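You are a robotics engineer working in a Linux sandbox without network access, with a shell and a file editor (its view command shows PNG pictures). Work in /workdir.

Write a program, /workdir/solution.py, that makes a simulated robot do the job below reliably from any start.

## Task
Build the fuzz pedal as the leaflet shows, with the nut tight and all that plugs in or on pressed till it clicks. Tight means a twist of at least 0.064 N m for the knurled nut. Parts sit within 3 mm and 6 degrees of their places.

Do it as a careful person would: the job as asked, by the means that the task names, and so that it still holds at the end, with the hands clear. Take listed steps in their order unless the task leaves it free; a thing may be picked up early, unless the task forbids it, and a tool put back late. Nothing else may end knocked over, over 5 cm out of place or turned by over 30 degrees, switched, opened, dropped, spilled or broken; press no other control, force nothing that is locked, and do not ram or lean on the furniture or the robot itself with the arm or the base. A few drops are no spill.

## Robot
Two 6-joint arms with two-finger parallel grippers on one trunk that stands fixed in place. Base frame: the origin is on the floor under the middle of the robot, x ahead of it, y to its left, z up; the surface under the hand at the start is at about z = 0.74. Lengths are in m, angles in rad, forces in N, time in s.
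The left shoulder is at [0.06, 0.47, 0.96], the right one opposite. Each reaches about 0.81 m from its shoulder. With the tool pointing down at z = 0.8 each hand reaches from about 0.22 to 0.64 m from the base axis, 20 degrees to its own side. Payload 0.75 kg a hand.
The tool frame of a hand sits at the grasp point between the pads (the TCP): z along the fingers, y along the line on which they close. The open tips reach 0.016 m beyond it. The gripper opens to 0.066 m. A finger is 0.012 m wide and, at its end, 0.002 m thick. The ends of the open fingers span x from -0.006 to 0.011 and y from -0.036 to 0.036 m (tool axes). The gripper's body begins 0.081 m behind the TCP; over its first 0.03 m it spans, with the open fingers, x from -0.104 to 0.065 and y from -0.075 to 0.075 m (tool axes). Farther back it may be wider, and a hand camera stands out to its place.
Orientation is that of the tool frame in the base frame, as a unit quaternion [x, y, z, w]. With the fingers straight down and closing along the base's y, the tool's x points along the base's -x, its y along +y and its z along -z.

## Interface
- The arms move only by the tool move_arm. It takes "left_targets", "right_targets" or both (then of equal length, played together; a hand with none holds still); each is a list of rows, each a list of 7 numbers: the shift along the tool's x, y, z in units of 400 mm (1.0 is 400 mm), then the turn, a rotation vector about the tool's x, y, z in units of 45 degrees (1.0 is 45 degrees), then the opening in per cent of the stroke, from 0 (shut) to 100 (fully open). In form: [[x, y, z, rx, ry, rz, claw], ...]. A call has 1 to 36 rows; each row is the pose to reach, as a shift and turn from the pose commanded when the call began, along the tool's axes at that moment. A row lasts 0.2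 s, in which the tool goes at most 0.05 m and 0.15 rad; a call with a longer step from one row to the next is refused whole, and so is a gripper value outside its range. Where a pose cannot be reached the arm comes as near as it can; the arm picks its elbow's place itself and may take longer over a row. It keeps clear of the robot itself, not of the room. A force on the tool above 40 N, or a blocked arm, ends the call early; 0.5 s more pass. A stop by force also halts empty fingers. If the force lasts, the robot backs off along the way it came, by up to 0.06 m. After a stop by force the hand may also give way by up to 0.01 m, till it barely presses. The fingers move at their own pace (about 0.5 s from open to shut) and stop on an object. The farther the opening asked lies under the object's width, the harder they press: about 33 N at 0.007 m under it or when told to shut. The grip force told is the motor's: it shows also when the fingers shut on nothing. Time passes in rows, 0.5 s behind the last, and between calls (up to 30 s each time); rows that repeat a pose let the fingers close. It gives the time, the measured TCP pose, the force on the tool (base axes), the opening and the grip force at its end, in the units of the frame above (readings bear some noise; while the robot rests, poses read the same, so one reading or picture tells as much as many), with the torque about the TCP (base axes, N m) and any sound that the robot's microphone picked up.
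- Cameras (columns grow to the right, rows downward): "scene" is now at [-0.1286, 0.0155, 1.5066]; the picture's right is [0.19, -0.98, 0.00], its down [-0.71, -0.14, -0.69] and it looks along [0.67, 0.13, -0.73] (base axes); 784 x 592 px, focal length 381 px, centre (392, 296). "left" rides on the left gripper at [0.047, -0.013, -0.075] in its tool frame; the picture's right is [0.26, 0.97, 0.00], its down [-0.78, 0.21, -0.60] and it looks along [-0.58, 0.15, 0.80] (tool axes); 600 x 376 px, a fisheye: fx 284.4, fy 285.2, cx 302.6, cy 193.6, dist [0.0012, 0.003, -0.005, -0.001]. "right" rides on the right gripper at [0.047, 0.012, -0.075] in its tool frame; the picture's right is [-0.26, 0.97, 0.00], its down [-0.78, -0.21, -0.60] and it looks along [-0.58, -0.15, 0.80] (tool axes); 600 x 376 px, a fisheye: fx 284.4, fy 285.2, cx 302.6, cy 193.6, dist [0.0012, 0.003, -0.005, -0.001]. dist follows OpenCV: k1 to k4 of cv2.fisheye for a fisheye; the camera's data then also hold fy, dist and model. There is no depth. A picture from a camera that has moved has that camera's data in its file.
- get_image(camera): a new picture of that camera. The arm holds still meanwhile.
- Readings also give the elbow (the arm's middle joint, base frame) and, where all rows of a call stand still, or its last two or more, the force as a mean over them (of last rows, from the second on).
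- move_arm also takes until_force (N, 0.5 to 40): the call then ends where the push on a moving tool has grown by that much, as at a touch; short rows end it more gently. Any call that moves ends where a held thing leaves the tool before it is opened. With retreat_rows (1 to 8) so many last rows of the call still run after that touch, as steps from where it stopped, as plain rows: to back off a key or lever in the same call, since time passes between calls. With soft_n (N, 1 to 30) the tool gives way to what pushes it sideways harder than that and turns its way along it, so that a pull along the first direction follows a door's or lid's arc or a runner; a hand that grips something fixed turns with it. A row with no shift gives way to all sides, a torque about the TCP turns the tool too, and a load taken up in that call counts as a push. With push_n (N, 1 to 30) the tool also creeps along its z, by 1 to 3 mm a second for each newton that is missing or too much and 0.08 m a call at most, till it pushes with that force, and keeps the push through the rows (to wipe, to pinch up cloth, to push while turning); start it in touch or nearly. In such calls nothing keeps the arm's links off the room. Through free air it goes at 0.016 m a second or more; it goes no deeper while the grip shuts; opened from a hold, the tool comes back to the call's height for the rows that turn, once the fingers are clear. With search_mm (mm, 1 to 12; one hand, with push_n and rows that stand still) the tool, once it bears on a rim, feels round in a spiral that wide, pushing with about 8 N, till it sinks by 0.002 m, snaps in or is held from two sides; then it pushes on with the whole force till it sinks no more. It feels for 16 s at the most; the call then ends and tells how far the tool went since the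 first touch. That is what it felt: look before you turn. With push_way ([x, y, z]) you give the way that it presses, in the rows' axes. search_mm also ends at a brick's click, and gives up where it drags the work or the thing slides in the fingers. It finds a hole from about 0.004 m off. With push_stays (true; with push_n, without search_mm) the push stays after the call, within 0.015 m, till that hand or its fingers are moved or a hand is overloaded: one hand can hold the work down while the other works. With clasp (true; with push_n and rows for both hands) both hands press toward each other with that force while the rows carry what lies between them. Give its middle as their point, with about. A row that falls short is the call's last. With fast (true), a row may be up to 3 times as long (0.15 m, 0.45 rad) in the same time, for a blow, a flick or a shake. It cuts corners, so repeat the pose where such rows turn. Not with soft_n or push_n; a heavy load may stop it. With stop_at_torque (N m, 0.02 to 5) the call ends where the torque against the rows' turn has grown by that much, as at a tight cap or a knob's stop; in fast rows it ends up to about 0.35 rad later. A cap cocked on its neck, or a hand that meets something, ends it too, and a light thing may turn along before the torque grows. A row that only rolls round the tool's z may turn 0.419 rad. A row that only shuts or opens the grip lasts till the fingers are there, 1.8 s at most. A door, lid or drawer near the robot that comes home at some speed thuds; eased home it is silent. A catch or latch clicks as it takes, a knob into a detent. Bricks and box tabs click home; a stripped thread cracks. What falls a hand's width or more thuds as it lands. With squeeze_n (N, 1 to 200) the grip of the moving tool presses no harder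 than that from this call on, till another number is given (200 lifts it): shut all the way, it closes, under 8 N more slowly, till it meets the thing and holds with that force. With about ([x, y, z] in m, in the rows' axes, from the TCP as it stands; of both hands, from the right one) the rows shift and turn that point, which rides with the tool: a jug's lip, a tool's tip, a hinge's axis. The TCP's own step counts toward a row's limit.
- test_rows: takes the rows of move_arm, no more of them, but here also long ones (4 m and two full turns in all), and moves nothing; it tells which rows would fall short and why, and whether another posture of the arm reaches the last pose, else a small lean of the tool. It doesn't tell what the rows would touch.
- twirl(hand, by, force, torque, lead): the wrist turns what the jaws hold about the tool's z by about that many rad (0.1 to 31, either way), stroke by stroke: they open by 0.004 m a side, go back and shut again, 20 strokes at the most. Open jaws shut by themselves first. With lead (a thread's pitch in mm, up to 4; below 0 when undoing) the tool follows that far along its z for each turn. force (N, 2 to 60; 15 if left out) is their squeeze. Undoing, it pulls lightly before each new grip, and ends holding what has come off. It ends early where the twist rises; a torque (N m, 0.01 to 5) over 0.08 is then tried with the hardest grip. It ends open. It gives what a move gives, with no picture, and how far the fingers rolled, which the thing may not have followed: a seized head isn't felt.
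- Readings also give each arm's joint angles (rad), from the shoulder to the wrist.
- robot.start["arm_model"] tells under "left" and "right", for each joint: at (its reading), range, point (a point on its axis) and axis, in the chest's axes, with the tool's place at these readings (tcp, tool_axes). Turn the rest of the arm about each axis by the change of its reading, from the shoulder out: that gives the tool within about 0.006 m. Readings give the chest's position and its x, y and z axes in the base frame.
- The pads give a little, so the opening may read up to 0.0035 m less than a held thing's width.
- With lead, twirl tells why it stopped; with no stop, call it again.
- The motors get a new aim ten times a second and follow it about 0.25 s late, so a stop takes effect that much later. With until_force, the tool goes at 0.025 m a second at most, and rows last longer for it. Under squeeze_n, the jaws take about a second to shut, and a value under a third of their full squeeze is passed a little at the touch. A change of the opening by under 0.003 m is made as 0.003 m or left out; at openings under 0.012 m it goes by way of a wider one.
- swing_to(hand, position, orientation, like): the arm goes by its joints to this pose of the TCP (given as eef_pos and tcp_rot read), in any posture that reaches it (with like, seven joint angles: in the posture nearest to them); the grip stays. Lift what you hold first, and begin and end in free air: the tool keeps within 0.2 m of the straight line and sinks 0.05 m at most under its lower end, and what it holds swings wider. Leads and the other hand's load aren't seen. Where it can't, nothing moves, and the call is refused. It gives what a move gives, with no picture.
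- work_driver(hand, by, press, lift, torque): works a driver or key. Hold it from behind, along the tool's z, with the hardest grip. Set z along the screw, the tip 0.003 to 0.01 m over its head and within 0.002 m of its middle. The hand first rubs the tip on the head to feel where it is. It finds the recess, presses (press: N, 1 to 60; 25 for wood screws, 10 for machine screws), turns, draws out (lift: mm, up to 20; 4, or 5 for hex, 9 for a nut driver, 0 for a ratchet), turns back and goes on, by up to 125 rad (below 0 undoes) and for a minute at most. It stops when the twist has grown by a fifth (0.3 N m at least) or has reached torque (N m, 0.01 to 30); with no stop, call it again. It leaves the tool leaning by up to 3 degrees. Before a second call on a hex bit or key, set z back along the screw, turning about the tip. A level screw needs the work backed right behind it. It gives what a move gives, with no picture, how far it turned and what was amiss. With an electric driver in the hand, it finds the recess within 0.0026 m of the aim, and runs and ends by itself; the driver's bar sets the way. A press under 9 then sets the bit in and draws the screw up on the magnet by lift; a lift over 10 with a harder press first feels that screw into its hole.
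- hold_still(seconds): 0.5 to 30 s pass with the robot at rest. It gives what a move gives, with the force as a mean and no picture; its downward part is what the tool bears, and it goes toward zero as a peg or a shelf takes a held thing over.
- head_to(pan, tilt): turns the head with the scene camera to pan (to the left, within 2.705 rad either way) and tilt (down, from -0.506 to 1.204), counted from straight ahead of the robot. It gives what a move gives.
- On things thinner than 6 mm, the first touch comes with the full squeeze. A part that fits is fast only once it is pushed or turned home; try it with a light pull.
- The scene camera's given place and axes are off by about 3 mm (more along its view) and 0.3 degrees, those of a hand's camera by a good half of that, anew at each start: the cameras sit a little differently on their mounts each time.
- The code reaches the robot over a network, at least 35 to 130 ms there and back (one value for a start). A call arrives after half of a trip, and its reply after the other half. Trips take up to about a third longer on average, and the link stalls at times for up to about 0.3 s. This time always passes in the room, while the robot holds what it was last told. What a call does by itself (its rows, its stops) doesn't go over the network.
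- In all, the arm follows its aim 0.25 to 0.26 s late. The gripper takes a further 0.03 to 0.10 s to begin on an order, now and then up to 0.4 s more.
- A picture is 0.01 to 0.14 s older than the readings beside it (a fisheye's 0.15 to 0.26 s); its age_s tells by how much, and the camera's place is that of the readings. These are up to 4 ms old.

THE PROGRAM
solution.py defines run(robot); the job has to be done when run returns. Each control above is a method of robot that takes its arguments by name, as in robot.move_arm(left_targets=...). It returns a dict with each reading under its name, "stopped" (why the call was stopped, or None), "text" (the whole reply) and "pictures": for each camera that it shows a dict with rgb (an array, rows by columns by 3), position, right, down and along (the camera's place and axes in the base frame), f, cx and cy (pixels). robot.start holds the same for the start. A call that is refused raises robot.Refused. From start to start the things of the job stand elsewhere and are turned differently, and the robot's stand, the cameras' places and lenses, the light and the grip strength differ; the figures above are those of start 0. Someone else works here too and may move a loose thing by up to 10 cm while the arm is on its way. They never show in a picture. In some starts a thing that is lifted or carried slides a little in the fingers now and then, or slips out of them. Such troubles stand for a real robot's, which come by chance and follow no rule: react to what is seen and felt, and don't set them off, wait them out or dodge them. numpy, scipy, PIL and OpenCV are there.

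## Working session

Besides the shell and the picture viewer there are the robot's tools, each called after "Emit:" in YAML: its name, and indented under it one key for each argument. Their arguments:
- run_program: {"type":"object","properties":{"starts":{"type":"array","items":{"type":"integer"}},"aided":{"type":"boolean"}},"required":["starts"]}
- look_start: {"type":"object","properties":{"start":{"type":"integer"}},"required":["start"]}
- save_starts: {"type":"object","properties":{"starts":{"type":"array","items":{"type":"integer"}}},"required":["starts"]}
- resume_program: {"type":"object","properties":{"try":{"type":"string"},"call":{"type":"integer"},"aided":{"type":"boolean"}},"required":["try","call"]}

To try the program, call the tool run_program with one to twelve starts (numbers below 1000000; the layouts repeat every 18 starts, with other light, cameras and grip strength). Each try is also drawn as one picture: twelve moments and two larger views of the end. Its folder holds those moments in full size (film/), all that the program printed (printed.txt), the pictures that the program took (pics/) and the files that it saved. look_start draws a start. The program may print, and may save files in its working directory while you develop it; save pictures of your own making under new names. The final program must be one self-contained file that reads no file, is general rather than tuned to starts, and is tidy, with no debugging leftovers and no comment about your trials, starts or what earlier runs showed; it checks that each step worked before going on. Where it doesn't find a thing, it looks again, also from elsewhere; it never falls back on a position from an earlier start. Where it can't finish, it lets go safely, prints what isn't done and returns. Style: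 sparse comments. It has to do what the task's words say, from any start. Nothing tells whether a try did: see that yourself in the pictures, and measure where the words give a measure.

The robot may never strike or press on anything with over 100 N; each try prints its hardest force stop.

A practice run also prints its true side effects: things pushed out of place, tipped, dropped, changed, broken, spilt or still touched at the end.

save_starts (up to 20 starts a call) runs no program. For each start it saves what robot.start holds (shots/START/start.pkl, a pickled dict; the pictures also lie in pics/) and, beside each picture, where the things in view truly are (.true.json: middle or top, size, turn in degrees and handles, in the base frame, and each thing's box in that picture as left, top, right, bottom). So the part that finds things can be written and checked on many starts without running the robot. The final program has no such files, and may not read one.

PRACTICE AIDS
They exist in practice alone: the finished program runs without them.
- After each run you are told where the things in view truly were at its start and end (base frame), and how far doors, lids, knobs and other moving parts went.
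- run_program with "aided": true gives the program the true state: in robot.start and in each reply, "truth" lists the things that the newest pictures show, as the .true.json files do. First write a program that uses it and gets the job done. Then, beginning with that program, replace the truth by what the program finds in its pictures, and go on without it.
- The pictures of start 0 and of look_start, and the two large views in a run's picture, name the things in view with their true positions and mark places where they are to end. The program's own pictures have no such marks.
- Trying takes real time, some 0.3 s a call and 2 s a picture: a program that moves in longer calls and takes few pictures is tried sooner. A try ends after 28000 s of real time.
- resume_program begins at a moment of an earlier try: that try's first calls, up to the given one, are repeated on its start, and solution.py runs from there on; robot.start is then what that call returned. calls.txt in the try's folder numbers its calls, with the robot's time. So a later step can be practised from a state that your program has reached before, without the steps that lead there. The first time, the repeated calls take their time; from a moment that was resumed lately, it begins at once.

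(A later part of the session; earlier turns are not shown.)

```bash
cd /workdir && cat src/h_plan.py src/i_moves.py
```

```text
# ---------------------------------------------------------------- planning

def floor(points):
    """The height of the table, or of the robot's own deck."""
    return np.where(points[..., 0] < 0.19, 0.85, TABLE)


class Bench:
    """What stands on the table, and the room that it leaves."""

    def __init__(self):
        self.bodies, self.missing, self.far, self.daring = {}, {}, 0.6, 0.0
        self.fence = ConvexHull(CORE)

    def adopt(self, body, views):
        """Notes a part that these views show, and its stand if it lies on one."""
        name, scene = body.name, [other for other in self.others() if not other.name.startswith(body.name)]
        if name.split()[-1] in MARKS and body.T[2, 2] > 0.9:
            orient(best_views(views, body.centre, scene, 5, views), body, scene)
        if name in STANDS and len(body.model.prisms) > len(KIT[name].model.prisms):
            self.bodies[f"{name} stand"], body.model = Body(f"{name} stand", STANDS[name], body.T), KIT[name].model
        self.bodies[name] = body
        self.missing.pop(name, None)

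    def lose(self, body):
        """A body is to be looked for; till it is found, it is still avoided where it was."""
        self.missing[body.name] = body.centre

    @contextmanager
    def supposing(self, bodies):
        real, self.bodies = self.bodies, bodies
        try:
            yield
        finally:
            self.bodies = real

    def mark_out(self):
        """The parts show how far the free table top reaches."""
        points = np.vstack([body.points[:, :2] for body in self.bodies.values()] + [self.fence.points])
        self.fence, self.far = ConvexHull(points), max(self.far, points[:, 0].max() + 8 * MM)

    def outside(self, points):
        return (points[..., :2] @ self.fence.equations[:, :2].T + self.fence.equations[:, 2]).max(-1)

    def ground(self, points):
        """The height to stay above: table, strange things at the sides, leaflets at the back."""
        sides = np.clip(2 * (self.outside(points) - 0.03 - self.daring), 0, 0.09) * (np.abs(points[..., 1]) > 0.2)
        return floor(points) + np.maximum(sides, 2.8 * (points[..., 0] - self.far - self.daring))

    def others(self, name=None):
        return [body for body in self.bodies.values() if body.name != name]

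    def room(self, points, name, limit):
        """Each point's distance from all bodies but one, if under limit."""
        room = np.full(len(points), limit)
        for body in self.others(name):
            local = apply(inv(body.T), points)
            near = np.nonzero(((local > body.model.low - limit) & (local < body.model.high + limit)).all(1))[0]
            if len(near):
                room[near] = np.minimum(room[near], body.model.distance(local[near]))
        return room

    def free_space(self, points, name):
        """How far places on the table are from the nearest body but one, or from its known extent."""
        return np.min([0.01 - self.outside(points)] + [body.gap_to(points) for body in self.others(name)], 0)

    def gap_round(self, body):
        return self.free_space(apply(body.T, body.model.lattice), body.name).min()

    def clearance(self, T, gap, name, ground=True):
        """The room round a hand, in units of the least that will do."""
        local = hull(gap)
        points = apply(T, local)
        room = self.room(points, name, 0.012)
        if ground:
            room = np.minimum(room, points[:, 2] - self.ground(points))
        return (room / (0.4 * MM + 0.035 * (FINGERTIP[2] - local[:, 2]))).min()

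    def lift_needed(self, points, name, cruise=0.0):
        needed = (np.maximum(self.ground(points), TABLE + cruise) - points[:, 2]).max()
        for body in self.others(name):
            near = np.linalg.norm(points[:, :2] - body.centre[:2], axis=1) < body.model.radius + 0.015
            if near.any():
                needed = max(needed, body.points[:, 2].max() - points[near, 2].min())
        return max(needed + 0.015, 0.0)

    def travel(self, arm, T):
        """Up, across over everything on the way, and straight down to T; a load is carried low."""
        points, name = hull(max(arm.opening, arm.gap))[::3], arm.load and arm.load.name
        cruise = 0.05 if self.missing or not arm.load else 0.0
        if arm.load:
            points = np.vstack([points, arm.load.points, apply(arm.load.T, arm.load.model.lattice)])

        def lifted(T):
            return raised(T, self.lift_needed(apply(T, points), name, cruise))

        start, end = lifted(arm.tool), lifted(T)
        if not arm.aim_known:
            arm.line(start, learn=0)
            arm.anchor()
        poses = [arm.forward(q) for q in np.linspace(arm.joints(start), arm.joints(end), 40)]
        lifts = ndimage.maximum_filter1d([self.lift_needed(apply(P, points), name, cruise) for P in poses], 5)
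        poses = [raised(P, lift) for P, lift in zip(poses, ndimage.uniform_filter1d(lifts, 3))]
        legs = [arm.straight(arm.tool, poses[0]), arm.joints(poses), arm.straight(poses[-1], T)]
        legs = [np.clip(leg, JOINT_LOW + arm.offsets - 0.08, JOINT_HIGH + arm.offsets + 0.04) for leg in legs]
        arm.follow([q for leg, stride in zip(legs, (0.025, 0.035, 0.025)) for q in arm.paced(leg, stride)])


CORE = np.array([[0.3, -0.2], [0.3, 0.2], [0.58, 0.2], [0.58, -0.2]])


class Move:
    """A way for an arm to take a body to a goal; grasp is the tool's pose in the body's frame."""

    def __init__(self, arm, body, grasp, hold, spare, goal):
        self.arm, self.body, self.grasp, self.spare, self.goal = arm, body, grasp, spare, goal
        self.width, self.play, self.fits, self.held = hold.width, hold.play, False, inv(grasp)


def grasps(body, holds, steepest, skew=0.0):
    """Tool poses that pinch a body with a level closing line, each with its hold and merit; skew takes it by the corners."""
    R, found = body.T[:3, :3], []
    for hold in holds:
        if hold.axis is not None:
            closings = [s * rot_z(turn) @ R[:, hold.axis] for s in (-1, 1) for turn in {skew, -skew}]
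            hold = copy.copy(hold)
            hold.width *= cos(skew) + sin(skew)
        elif abs(R[2, 2]) > 0.9:
            closings = [rot_z(a * DEG)[:, 0] for a in range(0, 360, 15)]
        else:
            closings = [s * unit(np.cross(UP, R[:, 2])) for s in (-1, 1)]
        for y, tilt, depth in itertools.product(closings, np.arange(-49, 50, 7) * DEG, hold.depths):
            if abs(y[2]) < 0.3 and abs(tilt) <= steepest and hold.width < STROKE - 5 * MM:
                z = unit(np.cross(y, UP) * sin(tilt) + np.cross(y, np.cross(y, UP)) * cos(tilt))
                tip = apply(body.T, hold.centre) + z * (depth - 5 * MM * abs(sin(tilt))) / cos(tilt)
                turn = np.array([np.cross(y, z), y, z]).T
                found.append((pose(tip - turn @ FINGERTIP, turn), hold, hold.merit + 80 * (depth - hold.depths[0])))
    return found


def ease(arm, tools, margin=0.0):
    """How well an arm manages these tool poses; minus infinity where it does not."""
    higher = tools + pose([0, 0, 0.05]) - np.eye(4)
    leeway = np.minimum(arm.leeway(tools), arm.leeway(higher))
    wrists = (tools[:, :3, :3] @ WRIST_HULL.T + tools[:, :3, 3:]).transpose(0, 2, 1)
    clear = (wrists[..., 2] > floor(wrists) + 3 * MM).all(1)
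    return np.where((leeway > margin) & clear, np.minimum(leeway / 0.3, 1) - 2 * (1 + tools[:, 2, 2]), -np.inf)


class Planner:
    """Chooses arms, grasps and places to set things down."""

    def __init__(self, bench, arms):
        self.bench, self.arms, self.builder, self.parts = bench, arms, None, dict(KIT)

    def taking(self, body, tool, hold):
        """The spare opening with which the hand can go down round a body, and its merit."""
        if body.distance(apply(tool, hull(hold.width + 1.2 * MM)[:2 * len(FINGER_HULL)])).min() < 0:
            return 0, -np.inf
        for spare, merit in ((12 * MM, 0), (8 * MM, -0.3), (5 * MM, -0.8)):
            spare = min(spare, STROKE - hold.width)
            clearance = min(self.bench.clearance(tool, hold.width + s, body.name) for s in (0, spare))
            if clearance >= 1:
                return spare, merit + min(clearance, 3) / 4
        return 0, -np.inf

    def transfer(self, body, goal_sets, steepest=pi, facing=None, skew=0.0, sink=0.0):
        """The best move of a body to each set of goal poses in turn, where there is one.

        facing is a point on whose side the camera should be at the goal; sink is the room needed under the fingers there.
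        """
        options = grasps(body, self.parts[body.name].holds, steepest, skew)
        if not options:
            return
        tools, takes = np.array([tool for tool, _, _ in options]), {}
        starts = np.array([ease(arm, tools) + [merit for _, _, merit in options] for arm in self.arms])
        for goals in goal_sets:
            if starts.max() == -np.inf:
                return
            pairs = []
            for arm, start in zip(self.arms, starts):
                usable = np.nonzero(start > -np.inf)[0]
                for goal in goals if len(usable) else ():
                    ends = goal @ inv(body.T) @ tools[usable]
                    merits = start[usable] + ease(arm, ends, 0.02 if facing is None else 0.07)
                    if facing is not None:
                        merits += 0.4 * np.clip(ends[:, :2, 0] @ (facing - goal[:3, 3])[:2] / 0.02, -1, 1)
                    pairs += [(merits[k], arm, usable[k], goal, ends[k]) for k in np.nonzero(merits > -np.inf)[0]]
            best, tried = (-np.inf, None), 0
            for merit, arm, i, goal, end in sorted(pairs, key=lambda pair: -pair[0]):
                if merit + 1.5 < best[0] or tried > (40 if best[1] else 250):
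                    break
                hold = options[i][1]
                if i not in takes:
                    takes[i] = self.taking(body, tools[i], hold)
                    if not takes[i][0]:
                        starts[:, i] = -np.inf
                if takes[i][0]:
                    tried += 1
                    clearance = self.bench.clearance(raised(end, -sink), hold.width + LET_GO, body.name)
                    merit += takes[i][1] + min(clearance, 3) / 4
                    if clearance >= 1 and merit > best[0]:
                        best = merit, Move(arm, body, inv(body.T) @ tools[i], hold, takes[i][0], goal)
            if best[1]:
                yield best[1]

    def fitting(self, body):
        """The move that takes a body straight to its place on the pedal, if there is one."""
        part, pedal = self.parts[body.name], self.bench.bodies["base"]
        if body.T[2, 2] < 0.95:
            return None
        place = raised(pedal.T @ part.place, part.drop)
        count = part.turns or 12
        goals = [place @ pose(R=rot_z(2 * pi * k / count)) for k in range(count)]
        steepest, sink = (36 * DEG, 0) if body.name in STANDS else (15 * DEG, 2 * MM)
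        for move in self.transfer(body, [goals], steepest, pedal.centre, sink=sink):
            move.fits = True
            return move

    def spots(self, body):
        """Free places on the table, first those that the builder reaches easily."""
        places = grid(np.arange(0.22, 0.6, 0.015), np.arange(-0.36, 0.36, 0.015), [TABLE])
        gaps = self.bench.free_space(places, body.name) - min(body.model.radius, 0.02 if body.model.radius < 0.04 else 0.035)
        reach = np.linalg.norm((places - self.builder.shoulder)[:, :2], axis=1)
        merits = np.minimum(gaps, 0.03) / 0.015 - np.clip((np.abs(reach - 0.45) - 0.08) / 0.04, 0, 2)
        merits -= np.linalg.norm(places - body.centre, axis=1) / 0.15
        chosen = []
        for i in np.argsort(-merits):
            if gaps[i] > 0.004 and all(np.linalg.norm(places[i] - p) > 0.025 for p in chosen):
                chosen.append(places[i])
        return chosen

    def staging(self, body):
        """A move that sets a body down where, and how, it is easier to take on."""
        R, spots = body.T[:3, :3], self.spots(body)
        tipped = angle_between(R[:, 2], UP)
        hinge = unit(np.cross(R[:, 2], UP)) if 0.3 < tipped < 2.8 else R[:, 1]

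        def search(turns, good, skew=0.0):
            sets = ([resting(body.model, rot_z(yaw) @ rot(hinge * turn) @ R, spot)
                     for yaw in np.arange(12) * pi / 6 for turn in turns] for spot in spots)
            clear = ([goal for goal in goals if self.bench.gap_round(body.at(goal)) > 0.008] for goals in sets)
            return next((move for move in self.transfer(body, clear, skew=skew) if good(settled(body.at(move.goal)))), None)

        def handy(arms):
            return lambda moved: self.can_take(moved, arms, 30 * DEG if tipped < 0.3 else 56 * DEG + max(-R[2, 2], 0))

        if tipped > 2.3:
            return search([pi / 2, -pi / 2], lambda lying: True)
        raising = [tipped, tipped - 8 * DEG, tipped - 16 * DEG] if tipped > 0.3 else [0]
        move = search(raising, self.fitting) or search([0], handy([self.builder]))
        if tipped > 0.3:
            move = move or search(raising, lambda upright: True) or search([0], handy(self.arms))
        return move or search([0], handy(self.arms), 15 * DEG) or search([0], handy(self.arms), 32 * DEG)

    def boldly(self, plan):
        """The plan that goes least far into the unknown round the parts."""
        for self.bench.daring in (0, 0.012, 0.025, 0.04, 0.06):
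            move = plan()
            if move:
                return move

    def workplace(self):
        """Chooses the builder; gives the next move toward a place for the pedal that serves, or None if it is there."""
        bodies, pedal = self.bench.bodies, self.bench.bodies["base"]
        thin = [bodies[name] for name in STANDS if name in bodies]
        loose = [body for body in bodies.values() if body.name in KIT and body.model.radius < 0.04 and body not in thin]
        fixed = {name: body for name, body in bodies.items() if body not in loose}
        poses = np.array([pedal.T] + [pose([x, y, TABLE], rot_z(yaw * DEG)) for x in np.arange(0.25, 0.52, 0.015)
                                      for y in np.arange(-0.24, 0.24, 0.015) for yaw in range(0, 360, 15)])

        def placed(points):
            return (poses[:, :3, :3] @ points.T + poses[:, :3, 3:]).transpose(0, 2, 1)

        outlines = placed(pedal.model.lattice[pedal.model.lattice[:, 2] == 0])
        with self.bench.supposing(fixed):
            gaps = self.bench.free_space(outlines, "base").min(1)
        in_way = np.zeros((len(loose), len(poses)), bool)
        for k, body in enumerate(loose):
            gap = body.gap_to(outlines).min(1)
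            in_way[k], gaps = gap < 0.008, np.where(gap < 0.008, gaps, np.minimum(gaps, gap))
        work = placed(np.array([part.place[:3, 3] for part in KIT.values()]))
        reaches = np.array([np.linalg.norm((work - arm.shoulder)[..., :2], axis=2).max(1) for arm in self.arms])
        merits = np.minimum(gaps, 0.03) / 0.015 - np.maximum(reaches - 0.54, 0) / 0.03 - np.maximum(reaches[::-1] - 0.6, 0) / 0.04
        merits -= 1.5 * in_way.sum(0)
        merits[:, 0] += 1.5
        merits[(reaches > 0.585) | (gaps < 0.006)] = -np.inf
        tried = []
        for k, i in zip(*np.unravel_index(np.argsort(-merits, axis=None), merits.shape)):
            if merits[k, i] == -np.inf or len(tried) > 60:
                break
            if any(k == j and np.abs(work[m] - work[i]).max() < 0.025 for j, m in tried):
                continue
            tried.append((k, i))
            self.builder, there = self.arms[k], {"base": pedal.at(poses[i])}
            cleared = fixed | {body.name: body for body, out in zip(loose, in_way[:, i]) if not out}
            with self.bench.supposing(cleared | there):
                if not all(self.boldly(lambda: self.fitting(body)) for body in thin):
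                    continue
            with self.bench.supposing(cleared):
                move = self.boldly(lambda: next(self.transfer(pedal, [[poses[i]]]), None)) if i else None
            if in_way[:, i].any() and (move or not i):
                with self.bench.supposing(bodies | there | {"old": Body("old", pedal.model, pedal.T)}):
                    move = self.boldly(lambda: self.staging(loose[in_way[:, i].argmax()]))
            if move or not (i or in_way[:, i].any()):
                return move
        raise Stuck("there is no room to build in")

    def viewpoint(self, place, earlier, active, height=0.085):
        """An arm and a tool pose that show a place from another side than the earlier views did."""
        best = -np.inf, None, None
        seen = [unit(view.T[:3, 3] - place) for view in earlier]
        for arm in self.arms:
            outward = unit((place - arm.shoulder) * [1, 1, 0])
            turns = [rot(np.cross(outward, UP) * lean * DEG) @ rot_z(yaw * DEG) @ DOWN
                     for lean in (-15, 0, 20, 40) for yaw in range(0, 360, 30)]
            tools = np.array([pose(place - R @ [0.015, 0, height], R) for R in turns])
            for merit, T in zip(ease(arm, tools), tools):
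                side = unit(apply(T, arm.mount[:3, 3]) - place)
                merit += 2 * min([angle_between(side, other) for other in seen] + [0.6]) + 0.7 * (arm is active)
                if merit > best[0]:
                    T = raised(T, self.bench.lift_needed(apply(T, hull(STROKE)), None))
                    merit -= 20 * (T[2, 3] - place[2] - height)
                    best = max(best, (merit if arm.leeway(T) > 0 else -np.inf, arm, T), key=lambda choice: choice[0])
        return best[1:]

    def fingertip(self, spot):
        """The arm and the hand's turn with which shut fingertips best press on a spot."""
        tools = np.array([pose(spot - R @ FINGERTIP, R) for R in (rot_z(a * DEG) @ DOWN for a in range(0, 360, 15))])
        rooms = np.array([min(self.bench.clearance(raised(T, 1.5 * MM), 0, None), 3) for T in tools])
        merits = np.array([ease(arm, tools) + rooms + (arm is self.builder) for arm in self.arms])
        k, i = np.unravel_index(merits.argmax(), merits.shape)
        return self.arms[k], tools[i, :3, :3]

    def add(self, name):
        """Makes a fitted part a piece of the pedal."""
        part, pedal = KIT[name], copy.copy(self.parts["base"])
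        pedal.model = Model(pedal.model.prisms + [prism.moved(part.place) for prism in part.model.prisms])
        if part.model.radius > 0.04:
            pedal.key, pedal.area = part.key, part.area
        self.parts["base"] = pedal
        self.bench.bodies["base"].model = pedal.model
        self.bench.bodies.pop(name, None)

    def can_take(self, body, arms, steepest):
        """Whether one of these arms can take a body easily, with its hand within an angle of the body's axis."""
        options = [o for o in grasps(body, self.parts[body.name].holds, pi) if angle_between(-o[0][:3, 2], body.T[:3, 2]) < steepest]
        eases = np.max([ease(arm, np.array([tool for tool, _, _ in options])) for arm in arms], 0) if options else []
        return any(e > -0.3 and self.taking(body, tool, hold)[1] > 0.3 for e, (tool, hold, _) in zip(eases, options))


def settled(body):
    """A body that was let go nearly upright, once it has fallen onto its foot."""
    axis = np.cross(body.T[:3, 2], UP)
    if body.T[2, 2] < 0.9:
        return body
    return body.at(resting(body.model, rot(unit(axis) * angle_between(body.T[:3, 2], UP)) @ body.T[:3, :3],
                           apply(body.T, body.model.centres[0])))


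LET_GO = 4 * MM
ORDER = ["battery", "board", "transistor 1", "transistor 2", "black jack", "white jack", "blue pot", "yellow pot", "red pot",
         "switch", "cover", "washer", "nut", "cap", "blue knob", "yellow knob", "red knob"]
```

```bash
cd /workdir && cat src/j_job.py; cat dev/build.sh dev/rs.sh dev/harness.py dev/x8.py
```

```text
# ---------------------------------------------------------------- the job

SURVEY = np.array([[0.68, -0.24, 2.46, -0.05, 1.03, -0.6], [0.18, 0.27, 1.83, -0.13, 1.07, -1.58],
                   [0.39, 0.67, 1.13, -0.19, 1.12, -2.69], [0.76, 0.27, 1.83, -0.13, 1.05, -1.79],
                   [0.97, 0.37, 1.74, 0.02, 0.98, -0.61], [0.9, 0.56, 1.41, -0.3, 1.11, -0.14],
                   [0.74, 0.71, 1.24, -0.06, 0.97, -0.02], [0.77, 0.7, 1.22, 0.3, 1.29, 0.74],
                   [0.59, 0.92, 0.73, -0.02, 1.43, 0.07], [0.31, 0.47, 1.51, 0.04, 1.28, 0.03],
                   [0.56, 0.39, 1.63, 0.13, 1.09, 1.56], [0.65, 0.17, 1.98, 0.02, 0.88, 2.73],
                   [0.17, 0.55, 1.34, 0.03, 0.96, 2.77]])
PARKED = np.array([-0.15, 0.0, 2.0, 0.0, 1.14, 0.0])
HOVER, NUT_STROKE = 0.04, 1.5 * pi


class Job:
    def __init__(self, robot):
        readings, self.sounds = dict(robot.start), []
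        self.arms = [Arm(robot, hand, readings, self.sounds) for hand in HANDS]
        self.bench, self.active, self.move, self.troubled = Bench(), None, None, False
        self.planner = Planner(self.bench, self.arms)
        self.fitted, self.excused, self.turned, self.twists, self.tight = [], 0, 0.0, [], False

    @property
    def pedal(self):
        return self.bench.bodies["base"]

    @property
    def unlatched(self):
        """How many fitted parts are not clicked in, going by the snaps and pops heard."""
        clicked = self.sounds.count("snap") - self.sounds.count("pop") + self.excused
        return sum(KIT[name].clicks for name in self.fitted) - clicked

    def use(self, arm):
        """Only one hand at a time is over the table."""
        if self.active not in (None, arm):
            self.bench.travel(self.active, self.active.forward(PARKED))
        self.active = arm

    def survey(self):
        for arm in self.arms:
            self.bench.travel(arm, arm.forward(PARKED))
        views = []
        for arm in self.arms:
            self.use(arm)
            own = []
            for q in SURVEY:
                self.bench.travel(arm, arm.forward(q))
                own.append(arm.look())
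            arm.balance = balance_colours(own)
            arm.refresh(own[0])
            arm.mount = fit_mount(own)
            views += [arm.view(view.picture, view.read, view.gap) for view in own]
        found = find_kit(views)
        print({n: round(float(s), 2) for n, (s, b) in found.items()})  #D
        for name in KIT:
            score, body = found.get(name, (0, None))
            if score > 0.45:
                self.bench.bodies[name] = body
            else:
                self.bench.missing[name] = body.centre if body else np.array([0.42, 0, TABLE])
        for body in self.bench.others():
            self.bench.adopt(body, views)
        self.bench.mark_out()

    def peer(self, place, earlier=()):
        """A close view of a place, or None if no hand gets there."""
        arm, T = self.planner.viewpoint(place, earlier, self.active)
        if arm:
            self.use(arm)
            arm.opening = STROKE
            self.bench.travel(arm, T)
            return arm.look()

    def search(self, name):
        """Looks for a part where it was last known to be, then ever farther off."""
        last, views = self.bench.missing[name] * [1, 1, 0] + [0, 0, TABLE], []
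        places = grid(np.arange(0.24, 0.62, 0.09), np.arange(-0.36, 0.37, 0.09), [TABLE])
        places = sorted(places[self.bench.outside(places) < 0.06], key=lambda place: np.linalg.norm(place - last))
        scene = [body for body in self.bench.others() if not body.name.startswith(name)]
        for place in [last, last] + places:
            views += filter(None, [self.peer(place, views)])
            score, body = find_parts(views[-6:], {name: self.planner.parts[name]}, scene).get(name, (0, None))
            if body: note("search", views[-1], [body], scene, score, np.r_[body.centre - last, 0, 0, 0])  #D
            if len(views) > 1 and score > max(0.52 - 0.025 * len(views), 0.3):
                return self.bench.adopt(body, views)
        raise Stuck(f"the {name} cannot be found")

    def holding(self, arm):
        return abs(arm.gap - self.move.width) < 3 * MM

    def back_off(self):
        """After trouble: the hand clear of everything, and empty."""
        arm = self.active
        if arm.load and self.holding(arm):
            arm.line(raised(arm.tool, 0.02), learn=0)
            self.move.goal = self.move.body.T
            self.put_down(self.move)
        elif arm.load:
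            self.bench.lose(arm.load.at(arm.tool @ arm.load.T))
            arm.load = None
        else:
            arm.line(raised(arm.tool, 0.03), learn=0)

    def locate(self, body, view):
        """Corrects the pose of a body on the table from a close view."""
        part, scene = self.planner.parts[body.name], self.bench.others(body.name)
        trial, centre = body.at(body.T), body.centre
        shift = best_shift([Outline(view, trial, scene)], 14)
        trial.shift(np.r_[view.on_level(view.project(centre) + shift, centre[2]) - centre, 0, 0, 0])
        support = fit_resting([view], trial, scene, (4, 2.5, 1.5))
        score = max(support, (support + likeness([view], trial, part.key, scene)) / 2)
        if body.name.endswith("knob") and body.T[2, 2] > 0.9:
            trial.T = trial.T @ pose(R=rot_z(pointer_angle(view, trial)))
        note("locate", view, [trial], scene, score, offset(trial.T, body.T))  #D
        if score < 0.3:
            self.bench.lose(body)
            raise Trouble(f"the {body.name} is not where it was")
        body.T = trial.T

    def inspect(self, arm, view):
        """Corrects the pose of the load in the hand; tells whether it still sits as it was gripped."""
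        load, key = arm.load, self.planner.parts[arm.load.name].key
        tool, scene = view.T @ inv(arm.mount), self.bench.others(load.name)

        def trial(start, shift, turn):
            body = load.at(tool @ start)
            fit = Fit(scene).free(body, shift, turn, axes=tool[:3, :3]).see([view], [body]).solve((6, 4, 2.5, 1.5))
            return max(fit.support() - 0.1, (fit.support() + likeness([view], body, key, scene)) / 2), inv(tool) @ body.T

        def strayed(T):
            before, now = (view.project(apply(tool @ P, load.model.points)) for P in (self.move.held, T))
            return np.linalg.norm(now - before, axis=1).mean() > 6

        score, T = trial(self.move.held, [0.8, 0.2, 0.12], [0.3, 0.4, self.move.play])
        firm = not strayed(T)
        if score < 0.33 or not firm:
            slides = itertools.product((0, 3, -3, 6, -6), (0, 4), (0, 12, -12))
            starts = [pose(FINGERTIP + [x * MM, 0, z * MM], rot_y(turn * DEG)) @ pose(-FINGERTIP) @ self.move.held for x, z, turn in slides]
            other, slid = max((trial(start, [2, 0.3, 1.5], [1.5, 5, 3]) for start in starts), key=lambda result: result[0])
            print("   slid?", round(score, 2), round(other, 2), offset(slid, self.move.held) * np.repeat([1e3, 1 / DEG], 3))  #D
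            if other > score + 0.08 and strayed(slid) or not firm:
                score, T, firm = other, slid, False
        note(f"inspect {firm}", view, [load.at(tool @ T)], scene, score, offset(T, self.move.held))  #D
        if load.name.endswith("knob") and (tool @ T)[2, 2] > 0.9:
            T = T @ pose(R=rot_z(pointer_angle(view, load.at(tool @ T))))
            print("      pointer", round(offset(T, self.move.held)[5] / DEG, 1))  #D
        load.T = T
        return firm

    def take(self, move):
        arm, body, self.move = move.arm, move.body, move
        self.use(arm)
        arm.opening = move.width + move.spare
        self.bench.travel(arm, raised(body.T @ move.grasp, HOVER))
        self.locate(body, arm.look())
        T = body.T @ move.grasp
        if arm.leeway(T) < -0.03 or self.bench.clearance(T, arm.opening, body.name, ground=False) < 0.3:
            raise Trouble(f"the {body.name} needs another grasp")
        arm.line(raised(T, 0.018))
        if body.name in STANDS:
            arm.descend(T, np.array([9, 5, 2]) * MM)
        tips = apply(T, hull(move.width))[:, 2].min() - TABLE
        goal = raised(T, -1.5 * MM * (tips < 1.2 * MM))
        arm.line(goal, learn=0)
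        if -4 * MM < arm.miss(T)[2] < -1 * MM:
            arm.line(raised(goal, arm.miss(T)[2]), learn=0)
        print("take", arm.hand, body.name, "miss", arm.miss(T) * 1e3, "tilt", round(angle_between(T[:3, 2], -UP) / DEG))  #D
        if arm.miss(T)[2] > -4 * MM:
            arm.grip(0)
        print("gap", arm.gap, move.width, arm.reading("grip_force"), "miss", arm.miss(T) * 1e3)  #D
        if arm.opening or not 0.6 * move.width < arm.gap < move.width + 3 * MM:
            arm.grip(move.width + move.spare)
            self.bench.lose(body)
            raise Trouble(f"the {body.name} is not in the fingers")
        held, move.width = inv(arm.tool) @ body.T, arm.gap + 1 * MM
        held[1, 3] = inv(move.grasp)[1, 3]
        move.held = pose(held[:3, 3], inv(move.grasp)[:3, :3])
        arm.load = body.at(move.held)
        del self.bench.bodies[body.name]
        arm.line(raised(arm.tool, 0.02))
        self.inspect(arm, arm.look())

    def let_go(self, move):
        """Opens as far as there is room, and farther if the fingers still bear on something."""
        arm = move.arm
        body, arm.load = arm.load.at(arm.tool @ arm.load.T), None
        room = {spare: min(self.bench.clearance(arm.tool, move.width + spare, None, False), 1) for spare in (10 * MM, 7 * MM, LET_GO)}
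        arm.relax()
        arm.grip(move.width + max(room, key=lambda spare: room[spare] + 10 * spare))
        for _ in range(3):
            if arm.reading("grip_force") > 3:
                arm.grip(arm.opening + 4 * MM)
        print("let go", arm.gap, arm.reading("grip_force"))  #D
        return body

    def put_down(self, move):
        arm = move.arm
        level = arm.load.at(move.goal).points[:, 2].min()

        def landing():
            T = move.goal @ inv(arm.load.T)
            if arm.leeway(T) < -0.02 or self.bench.clearance(T, move.width, None, ground=False) < 0 or \
                    angle_between(T[:3, 2], (move.goal @ move.grasp)[:3, 2]) > 10 * DEG:
                T = move.goal @ move.grasp
            return raised(T, max(level - apply(T, arm.load.points)[:, 2].min(), TABLE - apply(T, hull(move.width))[:, 2].min()))

        self.bench.travel(arm, raised(landing(), 0.012))
        self.inspect(arm, arm.look())
        T = landing()
        arm.line(raised(T, -1.5 * MM), stride=0.006, learn=0)
        print("put", arm.miss(T) * 1e3, arm.reading("ft_force"), "tilt", round(angle_between(T[:3, 2], -UP) / DEG))  #D
        body = settled(self.let_go(move))
        body.T = raised(body.T, level - body.points[:, 2].min())
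        self.bench.bodies[body.name] = body
        arm.line(raised(arm.tool, 0.02))

    def sight(self, arm, views):
        """Corrects the pedal's pose from close views."""
        pedal = self.pedal.at(self.pedal.T)
        for view in views if arm.load else ():
            view.others = [arm.load.at(view.T @ inv(arm.mount) @ arm.load.T)]
        flat = pose([*pedal.T[:2, 3], TABLE], rot_z(heading(pedal.T[:, 0])))
        fit = Fit(self.bench.others("base")).see(views, [pedal]).free(pedal, [3, 3, 1], [0.5, 0.5, 2], mean=flat).solve((6, 4, 2.5, 1.5))
        note("sight", views[-1], [pedal], self.bench.others("base"), fit.support(), offset(pedal.T, self.pedal.T))  #D
        if fit.support() < 0.2:
            self.bench.lose(self.pedal)
            raise Trouble("the pedal is not where it was")
        self.pedal.T = pedal.T

    def sight_aside(self, arm, T):
        """Sights the pedal from both sides of a tool pose at which the load hides it."""
        views = []
        for side in (1, -1):
            aside = nudge(T, np.r_[self.pedal.T[:3, 0] * side * 0.07, 0, 0, 0])
            if arm.leeway(aside) > 0:
                self.bench.travel(arm, aside)
                views.append(arm.look())
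        self.sight(arm, views)

    def aim(self, arm, place):
        """The tool pose that brings the load to its place, by a new picture."""
        view = arm.look()
        if not self.inspect(arm, view):
            raise Trouble(f"the {arm.load.name} has slid in the fingers")
        if arm.load.name != "cover":
            self.sight(arm, [view])
        print("      load on pedal", offset(inv(self.pedal.T) @ arm.tool @ arm.load.T, place) * np.repeat([1e3, 1 / DEG], 3))  #D
        return self.pedal.T @ place @ inv(arm.load.T)

    def enter(self, arm, place, entry):
        """Lowers the load into its place from just above; gives the tool's goal, and whether it got past the rim."""
        if arm.load.name == "cover":
            self.sight_aside(arm, raised(self.pedal.T @ place @ inv(arm.load.T), 0.065))
            self.bench.travel(arm, raised(self.pedal.T @ place @ inv(arm.load.T), 0.065))
        else:
            self.bench.travel(arm, raised(self.pedal.T @ place @ inv(arm.load.T), entry + 0.016))
        for _ in range(3):
            arm.line(raised(self.aim(arm, place), entry + 0.009), 0.005)
            T = self.aim(arm, place)
            if arm.descend(T, entry + np.array([6.5, 4, 2]) * MM) < 1.4 * MM:
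                break
            print("AGAIN", -arm.miss(T) * 1e3)  #D
            arm.line(raised(T, entry + 0.014))
        print("ABOVE", -arm.miss(T) * 1e3)  #D
        for height in np.linspace(entry, -1 * MM, int(entry / (4.5 * MM)) + 2)[1:]:
            arm.line(raised(T, height), 0.002, learn=0)
            print("ENTER", round(height * 1e3, 1), -arm.miss(T) * 1e3, arm.reading("ft_force"))  #D
            if -arm.miss(T)[2] > max(height + 3 * MM, 5.5 * MM):
                return T, False
        return T, True

    def wiggle(self, arm, T, entry):
        """Eases a load that bears on the rim of its place into it; tells whether it went in."""
        def sunk():
            return -arm.miss(T)[2] < max(min(start, entry) - 2 * MM, 3 * MM)

        start = -arm.miss(T)[2]
        if start > entry + 3 * MM:
            return False
        arm.press(2)
        if not sunk():
            arm.feel()
        print("FEEL", round(start * 1e3, 1), -arm.miss(T) * 1e3)  #D
        return sunk() and np.linalg.norm(arm.miss(T)[:2]) < 4 * MM

    def seat(self, arm, T, part, patient):
        """Presses the load home; tells whether it may be let go. If patient, it has to have clicked for that."""
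        if part.drop:
            return -arm.miss(T)[2] < 3 * MM
        snaps, heights = self.sounds.count("snap"), [-arm.miss(T)[2]]
        for force, highest in ((8, 1.0), (14, part.entry + 0.5 * MM), (20, 3.5 * MM), (26, 3.5 * MM)):
            if not -3 * MM < heights[-1] < highest or (self.unlatched < 0 if part.clicks else heights[-1] < 1.5 * MM):
                break
            arm.press(force)
            heights.append(-arm.miss(T)[2])
            print("PRESS", force, -arm.miss(T) * 1e3, arm.reading("ft_force"))  #D
        arm.press(3)
        if not part.clicks:
            return heights[-1] < 3 * MM
        inside = min(heights[:2]) < min(part.entry - 1.4 * MM, 3 * MM)
        return self.unlatched < 0 or inside and (self.sounds.count("snap") > snaps or heights[-1] < -3 * MM or not patient)

    def install(self, move):
        arm, name = move.arm, move.body.name
        part, place = KIT[name], inv(self.pedal.T) @ move.goal
        self.excused += min(self.unlatched, 0)
        for attempt in range(8):
            T, entered = self.enter(arm, place, part.entry)
            if not entered and part.clicks and attempt % 2:
                entered = self.wiggle(arm, T, part.entry)
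            if entered and self.seat(arm, T, part, attempt < 2):
                break
            arm.line(raised(T, part.entry + 0.014), 0.005, learn=0)
        else:
            raise Trouble(f"the {name} does not go in")
        body, clicked = self.let_go(move), self.unlatched < 0
        if name.endswith("knob") and clicked:
            self.point(move, body)
        arm.line(raised(arm.tool, 0.03), learn=0)
        arm.grip(move.width + 0.025)
        self.check(arm, name, 6 * MM * (name == "nut"))
        self.fitted.append(name)
        if name != "nut":
            self.planner.add(name)

    def point(self, move, knob):
        """Turns a knob that the open fingers are still round till its line points as on the leaflet."""
        arm, opening = move.arm, move.arm.opening
        for _ in range(3):
            view = arm.look()
            Fit(self.bench.others()).free(knob, 1.5, [1, 1, 0.1]).see([view], [knob]).solve((5, 3, 1.5))
            error = wrap(heading(knob.T[:, 0]) + pointer_angle(view, knob) - heading(self.pedal.T[:, 0]))
            note("point", view, [knob], self.bench.others(), 0, np.r_[0, 0, 0, 0, 0, error])  #D
            if abs(error) < 2.5 * DEG:
                break
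            arm.grip(0)
            arm.roll(np.clip(error, -0.5, 0.5), apply(inv(arm.tool), knob.centre))
            arm.relax()
            arm.grip(opening)

    def check(self, arm, name, lift):
        """Looks at a part that should sit by lift over its place; gives how far over it it does."""
        part, view = KIT[name], arm.look()
        body = Body(name, part.model, raised(self.pedal.T @ part.place, lift))
        if name != "cover":
            view.others = [body]
            self.sight(arm, [view])
            view.others, body.T = [], raised(self.pedal.T @ part.place, lift)
        scene = self.bench.others()
        fit = Fit(scene).free(body, [0.5, 0.5, 2], [1, 1, 2]).see([view], [body]).solve((5, 3, 1.5))
        off = offset(body.T, self.pedal.T @ part.place)
        note("check", view, [body], scene, fit.support(), off)  #D
        return off[2]

    def push(self, name):
        """Presses on a fitted part with shut fingertips, if it can be got at."""
        spot = KIT["blue pot" if name == "board" else name].place[:3, 3] * [1, 1, 0]
        depth, prism = self.pedal.model.cast(spot + 0.1 * UP, -UP[None])
        if self.pedal.model.prisms[prism[0]].colour == "orange":
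            return
        spot = spot + (0.1 - depth[0]) * UP
        arm, turn = self.planner.fingertip(apply(self.pedal.T, spot))
        self.use(arm)
        arm.opening = 0.03
        self.bench.travel(arm, pose(apply(self.pedal.T, spot) + 0.025 * UP - turn @ FINGERTIP, turn))
        self.sight(arm, [arm.look()])
        T, arm.opening = pose(apply(self.pedal.T, spot) - turn @ FINGERTIP, turn), 0.0
        arm.line(raised(T, 0.012))
        arm.descend(T, np.array([8, 5, 2, -1]) * MM)
        for force in (8, 14, 20, 24):
            if self.unlatched > 0 and -arm.miss(T)[2] > -4 * MM:
                arm.press(force)
                print("PUSH", name, force, -arm.miss(T) * 1e3, arm.reading("ft_force"))  #D
        arm.press(3)
        arm.line(raised(arm.tool, 0.025), learn=0)

    def mend(self):
        """Presses the fitted parts, the nearest to the last one first, till all are clicked in again."""
        last = KIT[self.fitted[-1]].place[:2, 3]
        for name in sorted(reversed(self.fitted), key=lambda name: np.linalg.norm(KIT[name].place[:2, 3] - last)):
            if self.unlatched > 0 and KIT[name].clicks:
                self.push(name)
        return self.unlatched <= 0

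    def screw(self):
        """Gives the nut one stroke; tells whether the twist has risen to tight."""
        def grasp(height):
            tip = apply(self.pedal.T, KIT["nut"].place[:3, 3]) + height * UP
            q = arm.joints(pose(tip + FINGERTIP[2] * UP, DOWN))
            turn = arm.forward(np.r_[q[:5], -arm.side * NUT_STROKE / 2])[:3, :3]
            return pose(tip - turn @ FINGERTIP, turn)

        arm = self.planner.builder
        self.use(arm)
        arm.opening = 0.031
        self.bench.travel(arm, grasp(0.032))
        height = self.check(arm, "nut", max(6 * MM - self.turned / (2 * pi) * 0.9 * MM, 0))
        T = grasp(np.clip(height, 0, 6 * MM) + 2.5 * MM)
        arm.line(raised(T, 0.017))
        arm.descend(T, np.array([12, 8, 5, 2, 0]) * MM)
        arm.grip(0)
        print("NUT", round(self.turned / 2 / pi, 2), round(height * 1e3, 1), "gap", arm.gap, -arm.miss(T) * 1e3)  #D
        try:
            if abs(arm.gap - 0.0195) > 2.5 * MM:
                raise Trouble("the nut is not in the fingers")
            pivot = apply(inv(arm.tool) @ T, FINGERTIP) * [1, 0, 1]
            arm.press(7)
            angle, rises = 0.0, [0.0]
            while angle < NUT_STROKE - 0.05 and not self.tight:
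                step = 1 if rises[-1] > 0.075 else 3 if rises[-1] > 0.045 else 7 if self.turned > 10 * pi else 70
                step = min(step * DEG, NUT_STROKE - angle)
                twist = arm.roll(step, pivot)
                angle, self.turned = angle + step, self.turned + step
                rises.append(twist - np.median(self.twists[:24] + [twist]))
                self.twists.append(twist)
                self.tight = len(rises) > 4 and np.mean(rises[-4:]) > 0.085 and min(rises[-4:]) > 0.04
            print("   twists", np.array(self.twists[-len(rises) + 1:]), -arm.miss(T) * 1e3, arm.gap)  #D
        finally:
            arm.relax()
            arm.grip(0.031)
        arm.line(raised(arm.tool, 0.025), learn=0)
        return self.tight

    def recover(self):
        if self.troubled:
            self.back_off()
            self.troubled = False
        for lost in list(self.bench.missing):
            self.search(lost)

    def persist(self, what, step, tries=12):
        """Repeats a step till it says that it is done, and recovers from trouble in between."""
        for _ in range(tries):
            try:
                self.recover()
                if step():
                    return
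            except Trouble as trouble:
                print(f"Trouble with {what}: {trouble}")
                self.troubled = True
        raise Stuck(f"{what} keeps failing")

    def arrange(self):
        move = self.planner.workplace()
        if move:
            self.take(move)
            self.put_down(move)
        return not move or move.body.name == "base"

    def fit(self, name):
        body = self.bench.bodies[name]
        move = self.planner.boldly(lambda: self.planner.fitting(body) or self.planner.staging(body))
        if not move:
            raise Stuck(f"no hand can take the {name}")
        self.take(move)
        if move.fits:
            self.install(move)
        else:
            self.put_down(move)
        return move.fits

    def build(self):
        if not self.bench.bodies:  #D
            self.survey()
            checkpoint(self, "survey")  #D
        if not self.fitted:  #D
            self.persist("placing the base", self.arrange)
            checkpoint(self, "arranged")  #D
        for name in ORDER:
            if name in self.fitted and (name != "nut" or self.tight): continue  #D
            print("=====", name)  #D
            if name not in self.fitted:  #D
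                self.persist(f"fitting the {name}", lambda: self.fit(name))
            if name == "nut":
                checkpoint(self, "nut on")  #D
                self.persist("tightening the nut", self.screw, 14)
                self.planner.add(name)
            self.persist("pressing all parts home", self.mend, 3)
            checkpoint(self, name)  #D
            if name == LAST: break  #D

    def leave(self):
        self.troubled = bool(self.active and self.active.load) or self.troubled
        self.bench.missing.clear()
        self.persist("clearing the hands", lambda: self.use(None) is None, 3)


def run(robot):
    job = Job(robot)
    try:
        job.build()
    except (Stuck, Trouble) as problem:
        print(f"Not done: {problem}. Still to fit: {', '.join(name for name in ORDER if name not in job.fitted) or 'nothing'}.")
    job.leave()
    finish(job)  #D
#!/bin/bash
cd /workdir; cat src/*.py | sed 's/^    job = Job(robot)$/    job = start(robot)/' > solution.py; cat dev/harness.py "${1:-dev/x8.py}" >> solution.py; python3 -m py_compile solution.py && wc -l solution.py
#!/bin/bash
# rs.sh RUNDIRPREFIX CALL [LASTPART]
cd /workdir; R=$(ls -d runs/$1*); (cat dev/x8.py; cat <<EOT
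LAST='$3'
def start(robot):
    job=resume(robot,'/workdir/$R/ck$2.pkl'); job.planner.parts.update({k:v for k,v in KIT.items() if k!='base'})
    for b in job.bench.others('base'):
        if b.name in KIT: b.model=KIT[b.name].model
    return job
EOT
) > dev/x9.py; dev/build.sh dev/x9.py


# ================= development harness =================
import pickle, os, time, io
np.set_printoptions(precision=2, suppress=True, linewidth=200)
BORING = ("left_", "right_", "chest", "head", "time_s", "left joints", "right joints")


say = print
if "draw" not in globals():
    LOGFILE = open("log.txt", "w", buffering=1)

    def print(*a):
        say(*a, file=LOGFILE)


class Tap:
    def __init__(self, robot):
        self.__dict__.update(robot=robot, start=robot.start, count=0, Refused=robot.Refused, quiet=False)

    def __getattr__(self, name):
        def call(**kw):
            self.count += 1
            r = getattr(self.robot, name)(**kw)
            if name == "get_image": TRUTH[:] = r.get("truth", [])
            extra = [l for l in r["text"].split("\n") if l and not l.startswith(BORING) and (name != "get_image" or "heard" in l)]
            if extra:
                print(f"   [{self.count} {name}]", " | ".join(extra))
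            return r
        return call


class Pk(pickle.Pickler):
    def persistent_id(self, o):
        if isinstance(o, Tap): return ("robot",)
        if isinstance(o, type) and globals().get(o.__name__) is o and o.__module__ == __name__: return ("class", o.__name__)
        if isinstance(o, Model):
            for k, p in KIT.items():
                if p.model is o: return ("kit", k)
            for k, m in FINGERS.items():
                if m is o: return ("finger", k)
        if isinstance(o, np.ndarray) and o.ndim == 3 and o.dtype == np.uint8:
            if id(o) not in SAVED:
                SAVED[id(o)] = o, f"{HERE}/im{len(SAVED):04d}.png"
                cv2.imwrite(SAVED[id(o)][1], o[:, :, ::-1])
            return ("im", SAVED[id(o)][1])
        return None

    def reducer_override(self, o):
        if isinstance(o, View):
            return object.__new__, (View,), {k: v for k, v in o.__dict__.items() if k not in ("look", "clear")}
        if type(o).__module__ == __name__ and not isinstance(o, (type, Exception)) and hasattr(o, "__dict__"):
            return object.__new__, (type(o),), o.__dict__
        return NotImplemented


SAVED, HERE, LOADED = {}, os.getcwd(), {}


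def dump(name, o):
    with open(name + ".pkl", "wb") as f:
        Pk(f).dump(o)


def load(path, robot=None):
    class Un(pickle.Unpickler):
        def persistent_load(self, k):
            if k[0] == "robot": return robot
            if k[0] == "class": return globals()[k[1]]
            if k[0] == "kit": return KIT[k[1]].model
            if k[0] == "finger": return FINGERS[k[1]]
            f = k[1] if os.path.exists(k[1]) else os.path.join(os.path.dirname(path), os.path.basename(k[1]))
            if f not in LOADED:
                LOADED[f] = np.ascontiguousarray(cv2.imread(f)[:, :, ::-1]); SAVED[id(LOADED[f])] = LOADED[f], f
            return LOADED[f]
    return Un(open(path, "rb")).load()


def checkpoint(job, tag=""):
    n = job.arms[0].robot.count
    dump(f"ck{n}", job)
    print(f"== checkpoint {n} {tag} t={job.arms[0].readings['time_s']} real={time.time() - T0:.0f}")


def resume(robot, path):
    tap = Tap(robot)
    tap.count = int(path.split("ck")[-1][:-4])
    return load(path, tap)


T0 = time.time()
NOTES, TRUTH = [], []


def note(tag, view, bodies, scene, score, d):
    print(f"  note {len(NOTES)} {tag} {bodies[0].name} score {score:.2f} d", d[:3] * 1e3, d[3:] / DEG)
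    NOTES.append((tag, copy.copy(view), [b.at(b.T) for b in bodies], [b.at(b.T) for b in scene], score))
    dump(f"note{len(NOTES) - 1}", NOTES[-1])
    if TRUTH: pickle.dump(TRUTH, open(f"truth{len(NOTES) - 1}.pkl", "wb"))
    NOTES[-1] = None



LOG, plain_send = [], Arm.send


def logged_send(self, aims, **options):
    text = plain_send(self, aims, **options)
    LOG.append((self.hand, self.aim_known and not options, self.aim, self.read, self.reading("ft_force"), self.reading("moment"), self.lean.copy()))
    pickle.dump(LOG, open("log.pkl", "wb"))
    return text


Arm.send = logged_send


LAST = None


def start(robot):
    return Job(Tap(robot))


def finish(job):
    say(f"fitted {len(job.fitted)} unlatched {job.unlatched} pops {job.sounds.count('pop')} tight {job.tight} real {time.time() - T0:.0f}")
```

```bash
cd /workdir && cp -r src src_bak3 && cat dev/pl.py dev/sub.py dev/sm.py dev/lg.sh; ls runs | tail -30; cat dev/par.sh; cat dev/tplan.py
```

```text
exec(open('/workdir/dev/L2.py').read()); exec(open('/workdir/dev/harness.py').read())
def job_at(run,ck=None):
    d=glob.glob(f'/workdir/runs/{run}*')[0]
    f=f'{d}/ck{ck}.pkl' if ck else sorted(glob.glob(d+'/ck*.pkl'),key=lambda s:int(s.split('ck')[-1][:-4]))[-1]
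    job=load(f); job.planner.parts.update({k:v for k,v in KIT.items() if k!='base'}); return job
def plan_view(job,extra=()):
    im=np.full((700,1000,3),235,np.uint8)
    px=lambda p:np.c_[500-p[...,1]*1100,(0.76-p[...,0])*1100].astype(np.int32)
    cv2.polylines(im,[px(job.bench.fence.points[job.bench.fence.vertices])],True,(160,160,160))
    for b in job.bench.others()+list(extra):
        for pr in b.model.prisms:
            cv2.fillConvexPoly(im,cv2.convexHull(px(apply(b.T,pr.points))),PALETTE[pr.colour][::-1])
        cv2.putText(im,b.name,tuple(px(b.centre[None])[0]+[8,0]),0,.35,(0,0,0))
    for a in job.arms:
        for r in (.54,.6): cv2.circle(im,tuple(px(a.shoulder[None])[0]),int(r*1100),(0,0,200) if a is job.planner.builder else (200,150,0))
    return im
def noted(run,k): return load(glob.glob(f'/workdir/runs/{run}*')[0]+f'/note{k}.pkl')
def survey_of(run):
    d=glob.glob(f'/workdir/runs/{run}*')[0]
    ck=min(int(s.split('ck')[-1][:-4]) for s in glob.glob(d+'/ck*.pkl'))
    job=job_at(run,ck); L=pickle.load(open(d+'/log.pkl','rb'))[:40]; views=[]
    for a in job.arms:
        a.offsets=np.zeros(6)
        reads=[l[3] for l in L if l[0]==a.hand]
        for f in [f for f in sorted(glob.glob(f'{d}/pics/*_{a.hand}.json')) if '000_' not in f][:13]:
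            p=json.load(open(f)); p['rgb']=np.ascontiguousarray(cv2.imread(f[:-4]+'png')[:,:,::-1])
            T=View(p).T; read=min(reads,key=lambda r:np.linalg.norm(a.camera(r)-T))
            views.append(a.view(p,read,STROKE))
    return job,views
import glob as _g
def _find(a):
    fs=[f for f in sorted(_g.glob('/workdir/src/*.py')) if a in open(f).read()]
    if len(fs)!=1: print('!!! MATCH',len(fs),repr(a[:90])); return None
    return fs[0]
def sub(a,b,n=1):
    f=_find(a)
    if f:
        s=open(f).read()
        if n and s.count(a)>1: print('!!! several',repr(a[:80]))
        open(f,'w').write(s.replace(a,b) if n==0 else s.replace(a,b,n))
def between(a,b,new):
    f=_find(a)
    if f:
        s=open(f).read(); i=s.index(a); j=s.index(b,i+1) if b else len(s); open(f,'w').write(s[:i]+new+s[j:])
import sys,glob,re
# sm.py RUN : one line per part
for d in sorted(glob.glob(f'/workdir/runs/{sys.argv[1]}*'),key=lambda s:int(s.split('start')[-1])):
    L=open(d+'/log.txt').read().split('\n'); out=[]; cur='pre'; ev=[]
    def flush():
        global ev
        s=''.join(ev); ev=[]
        s=s.replace('TEs','',1) if s.startswith('TEs') else s
        if s.strip(): out.append(f'{cur}:{s.strip()}')
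    for l in L:
        if l.startswith('====='): flush(); cur=l[6:].replace('transistor ','tr').replace('yellow ','y').replace('blue ','b').replace('red ','r').replace('black ','b').replace('white ','w')
        elif l.startswith('take'): ev.append('T')
        elif l.startswith('put'): ev.append('p')
        elif l.startswith('ABOVE'): ev.append('E')
        elif l.startswith('PUSH'): ev.append('!')
        elif l.startswith('FEEL'): ev.append('f')
        elif ' point ' in l:
            a=float(l.replace(']',' ').split()[-1]); ev.append(f'@{a:.0f}' if abs(a)>2.4 else '')
        elif 'heard' in l: ev.append(''.join({'snap':'s','pop':'P'}.get(w,f'<{w}>') for w in re.findall(r'\w+',l.split('heard:')[1].split('|')[0])))
        elif l.startswith('Trouble'): ev.append(' ['+l.split(': ',1)[1][:50].replace('the ','')+'] ')
        elif l.startswith('Not done'): ev.append(' ['+l[:70]+'] ')
        elif ' search ' in l and ev[-1:]!=['?']: ev.append('?')
        elif 'leant' in l: ev.append('<leant>')
        elif ' check ' in l:
            sc=float(re.search(r'score (\S+)',l).group(1))
            if sc<0.3: ev.append(f'(chk {sc})')
        elif l.startswith('NUT'): turns=l.split()[1]
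        elif 'twists' in l: tw=re.findall(r'-?[\d.]+',l.split(']')[0])
        elif l.startswith('== check') and ' nut t=' in l: ev.append(f' {turns} '+','.join(tw[-5:]))
    flush(); print(d.split('/')[-1],' | '.join(out))
#!/bin/bash
# lg.sh RUN [from-pattern] : compact log
f=$(ls -d /workdir/runs/$1*)/log.txt
sed -n "/${2:-.}/,/${3:-ZZZZ}/p" $f | grep -v "inspect True\|sight base\|load on\|^gap\|^let go" | sed 's/  */ /g; s/\[ /[/g; s/ move_arm//' | cut -c1-${W:-150}
033_start14
034_start14
035_start14
036_start14
037_start14
038_start14
039_start14
040_start14
041_start14
042_start14
043_start14
044_start14
045_start14
046_start14
047_start14
048_start0
048_start1
048_start2
048_start3
049_start3
050_start1
051_start1
052_start10
052_start11
052_start4
052_start5
052_start6
052_start7
052_start8
052_start9
#!/bin/bash
export OMP_NUM_THREADS=1; cd /workdir
python3 $1 0 2 4 6 8 10 12 14 16 > /tmp/pa 2>&1 & python3 $1 1 3 5 7 9 11 13 15 17 > /tmp/pb 2>&1; wait; cat /tmp/pa /tmp/pb | sort -s -n
exec(open('/workdir/dev/L2.py').read())
def layout(n):
    B=Bench(); TT,O=pickle.load(open('/workdir/cache/benches.pkl','rb'))[n]
    for k,T in TT.items(): B.bodies[k]=Body(k,KIT[k].model if k in KIT else STANDS[k.split()[0]],T)
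    B.mark_out(); A=[Linkage(h,NOM[h]) for h in HANDS]
    for a in A: a.offsets=O[a.hand]
    return B,Planner(B,A)
def desc(m):
    a,b=m.body.T@m.grasp,m.goal@m.grasp; t=lambda T:angle_between(T[:3,2],-UP)/DEG
    return f"{m.arm.hand[0]}{t(a):.0f}>{t(b):.0f}"+(f"~{m.spare*1e3:.0f}" if m.spare<.01 else '')
def why(P,b):
    o=grasps(b,P.parts[b.name].holds,pi); tools=np.array([t for t,_,_ in o]); r=[]
    for a in P.arms:
        e=ease(a,tools); ok=np.nonzero(e>-np.inf)[0]; tk=[i for i in ok if P.taking(b,tools[i],o[i][1])[0]]
        r.append(f"{a.hand[0]} reach {len(ok)} take {len(tk)} tilts {sorted({round(angle_between(-tools[i][:3,2],b.T[:3,2])/DEG) for i in tk})}")
    return f"FAIL{b.centre[:2]} up {b.T[2,2]:.1f} gap {P.bench.gap_round(b)*1e3:.0f} far {P.bench.far:.2f} {r} spots {len(P.spots(b))}"
if __name__=='__main__':
  for n in map(int,sys.argv[1:]):
    B,P=layout(n); out=[]; t0=time.time(); moves=0
    try:
        for i in range(6):
            m=P.workplace()
            if not m: break
            out.append(m.body.name+' '+desc(m)); B.bodies[m.body.name]=settled(m.body.at(m.goal)); moves+=1
    except Trouble as e: print(n,e,time.time()-t0,out); continue
    t1=time.time()
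    for k in ORDER:
        if k in B.bodies:
            o=[]
            for i in range(5):
                b=B.bodies[k]; m=P.boldly(lambda: P.fitting(b) or P.staging(b)); moves+=1
                if not m: o.append(why(P,b)); break
                o.append(desc(m)+(f'!{B.daring*1e3:.0f}' if B.daring else ''))
                if np.linalg.norm(m.goal[:3,3]-apply(B.bodies['base'].T,KIT[k].place[:3,3]))<.004: break
                B.bodies[k]=settled(b.at(m.goal))
            else: o.append('FAIL loop')
            if 'FAIL' in o[-1] or '!' in o[0] or os.environ.get('ALL'): out.append('\n'+f'{n}    '+k+' '+','.join(o))
        P.add(k)
    print(n,P.builder.hand,B.bodies['base'].T[:2,3],'moves',moves,f'{t1-t0:.0f}s {time.time()-t1:.0f}s',*out,flush=True)
```

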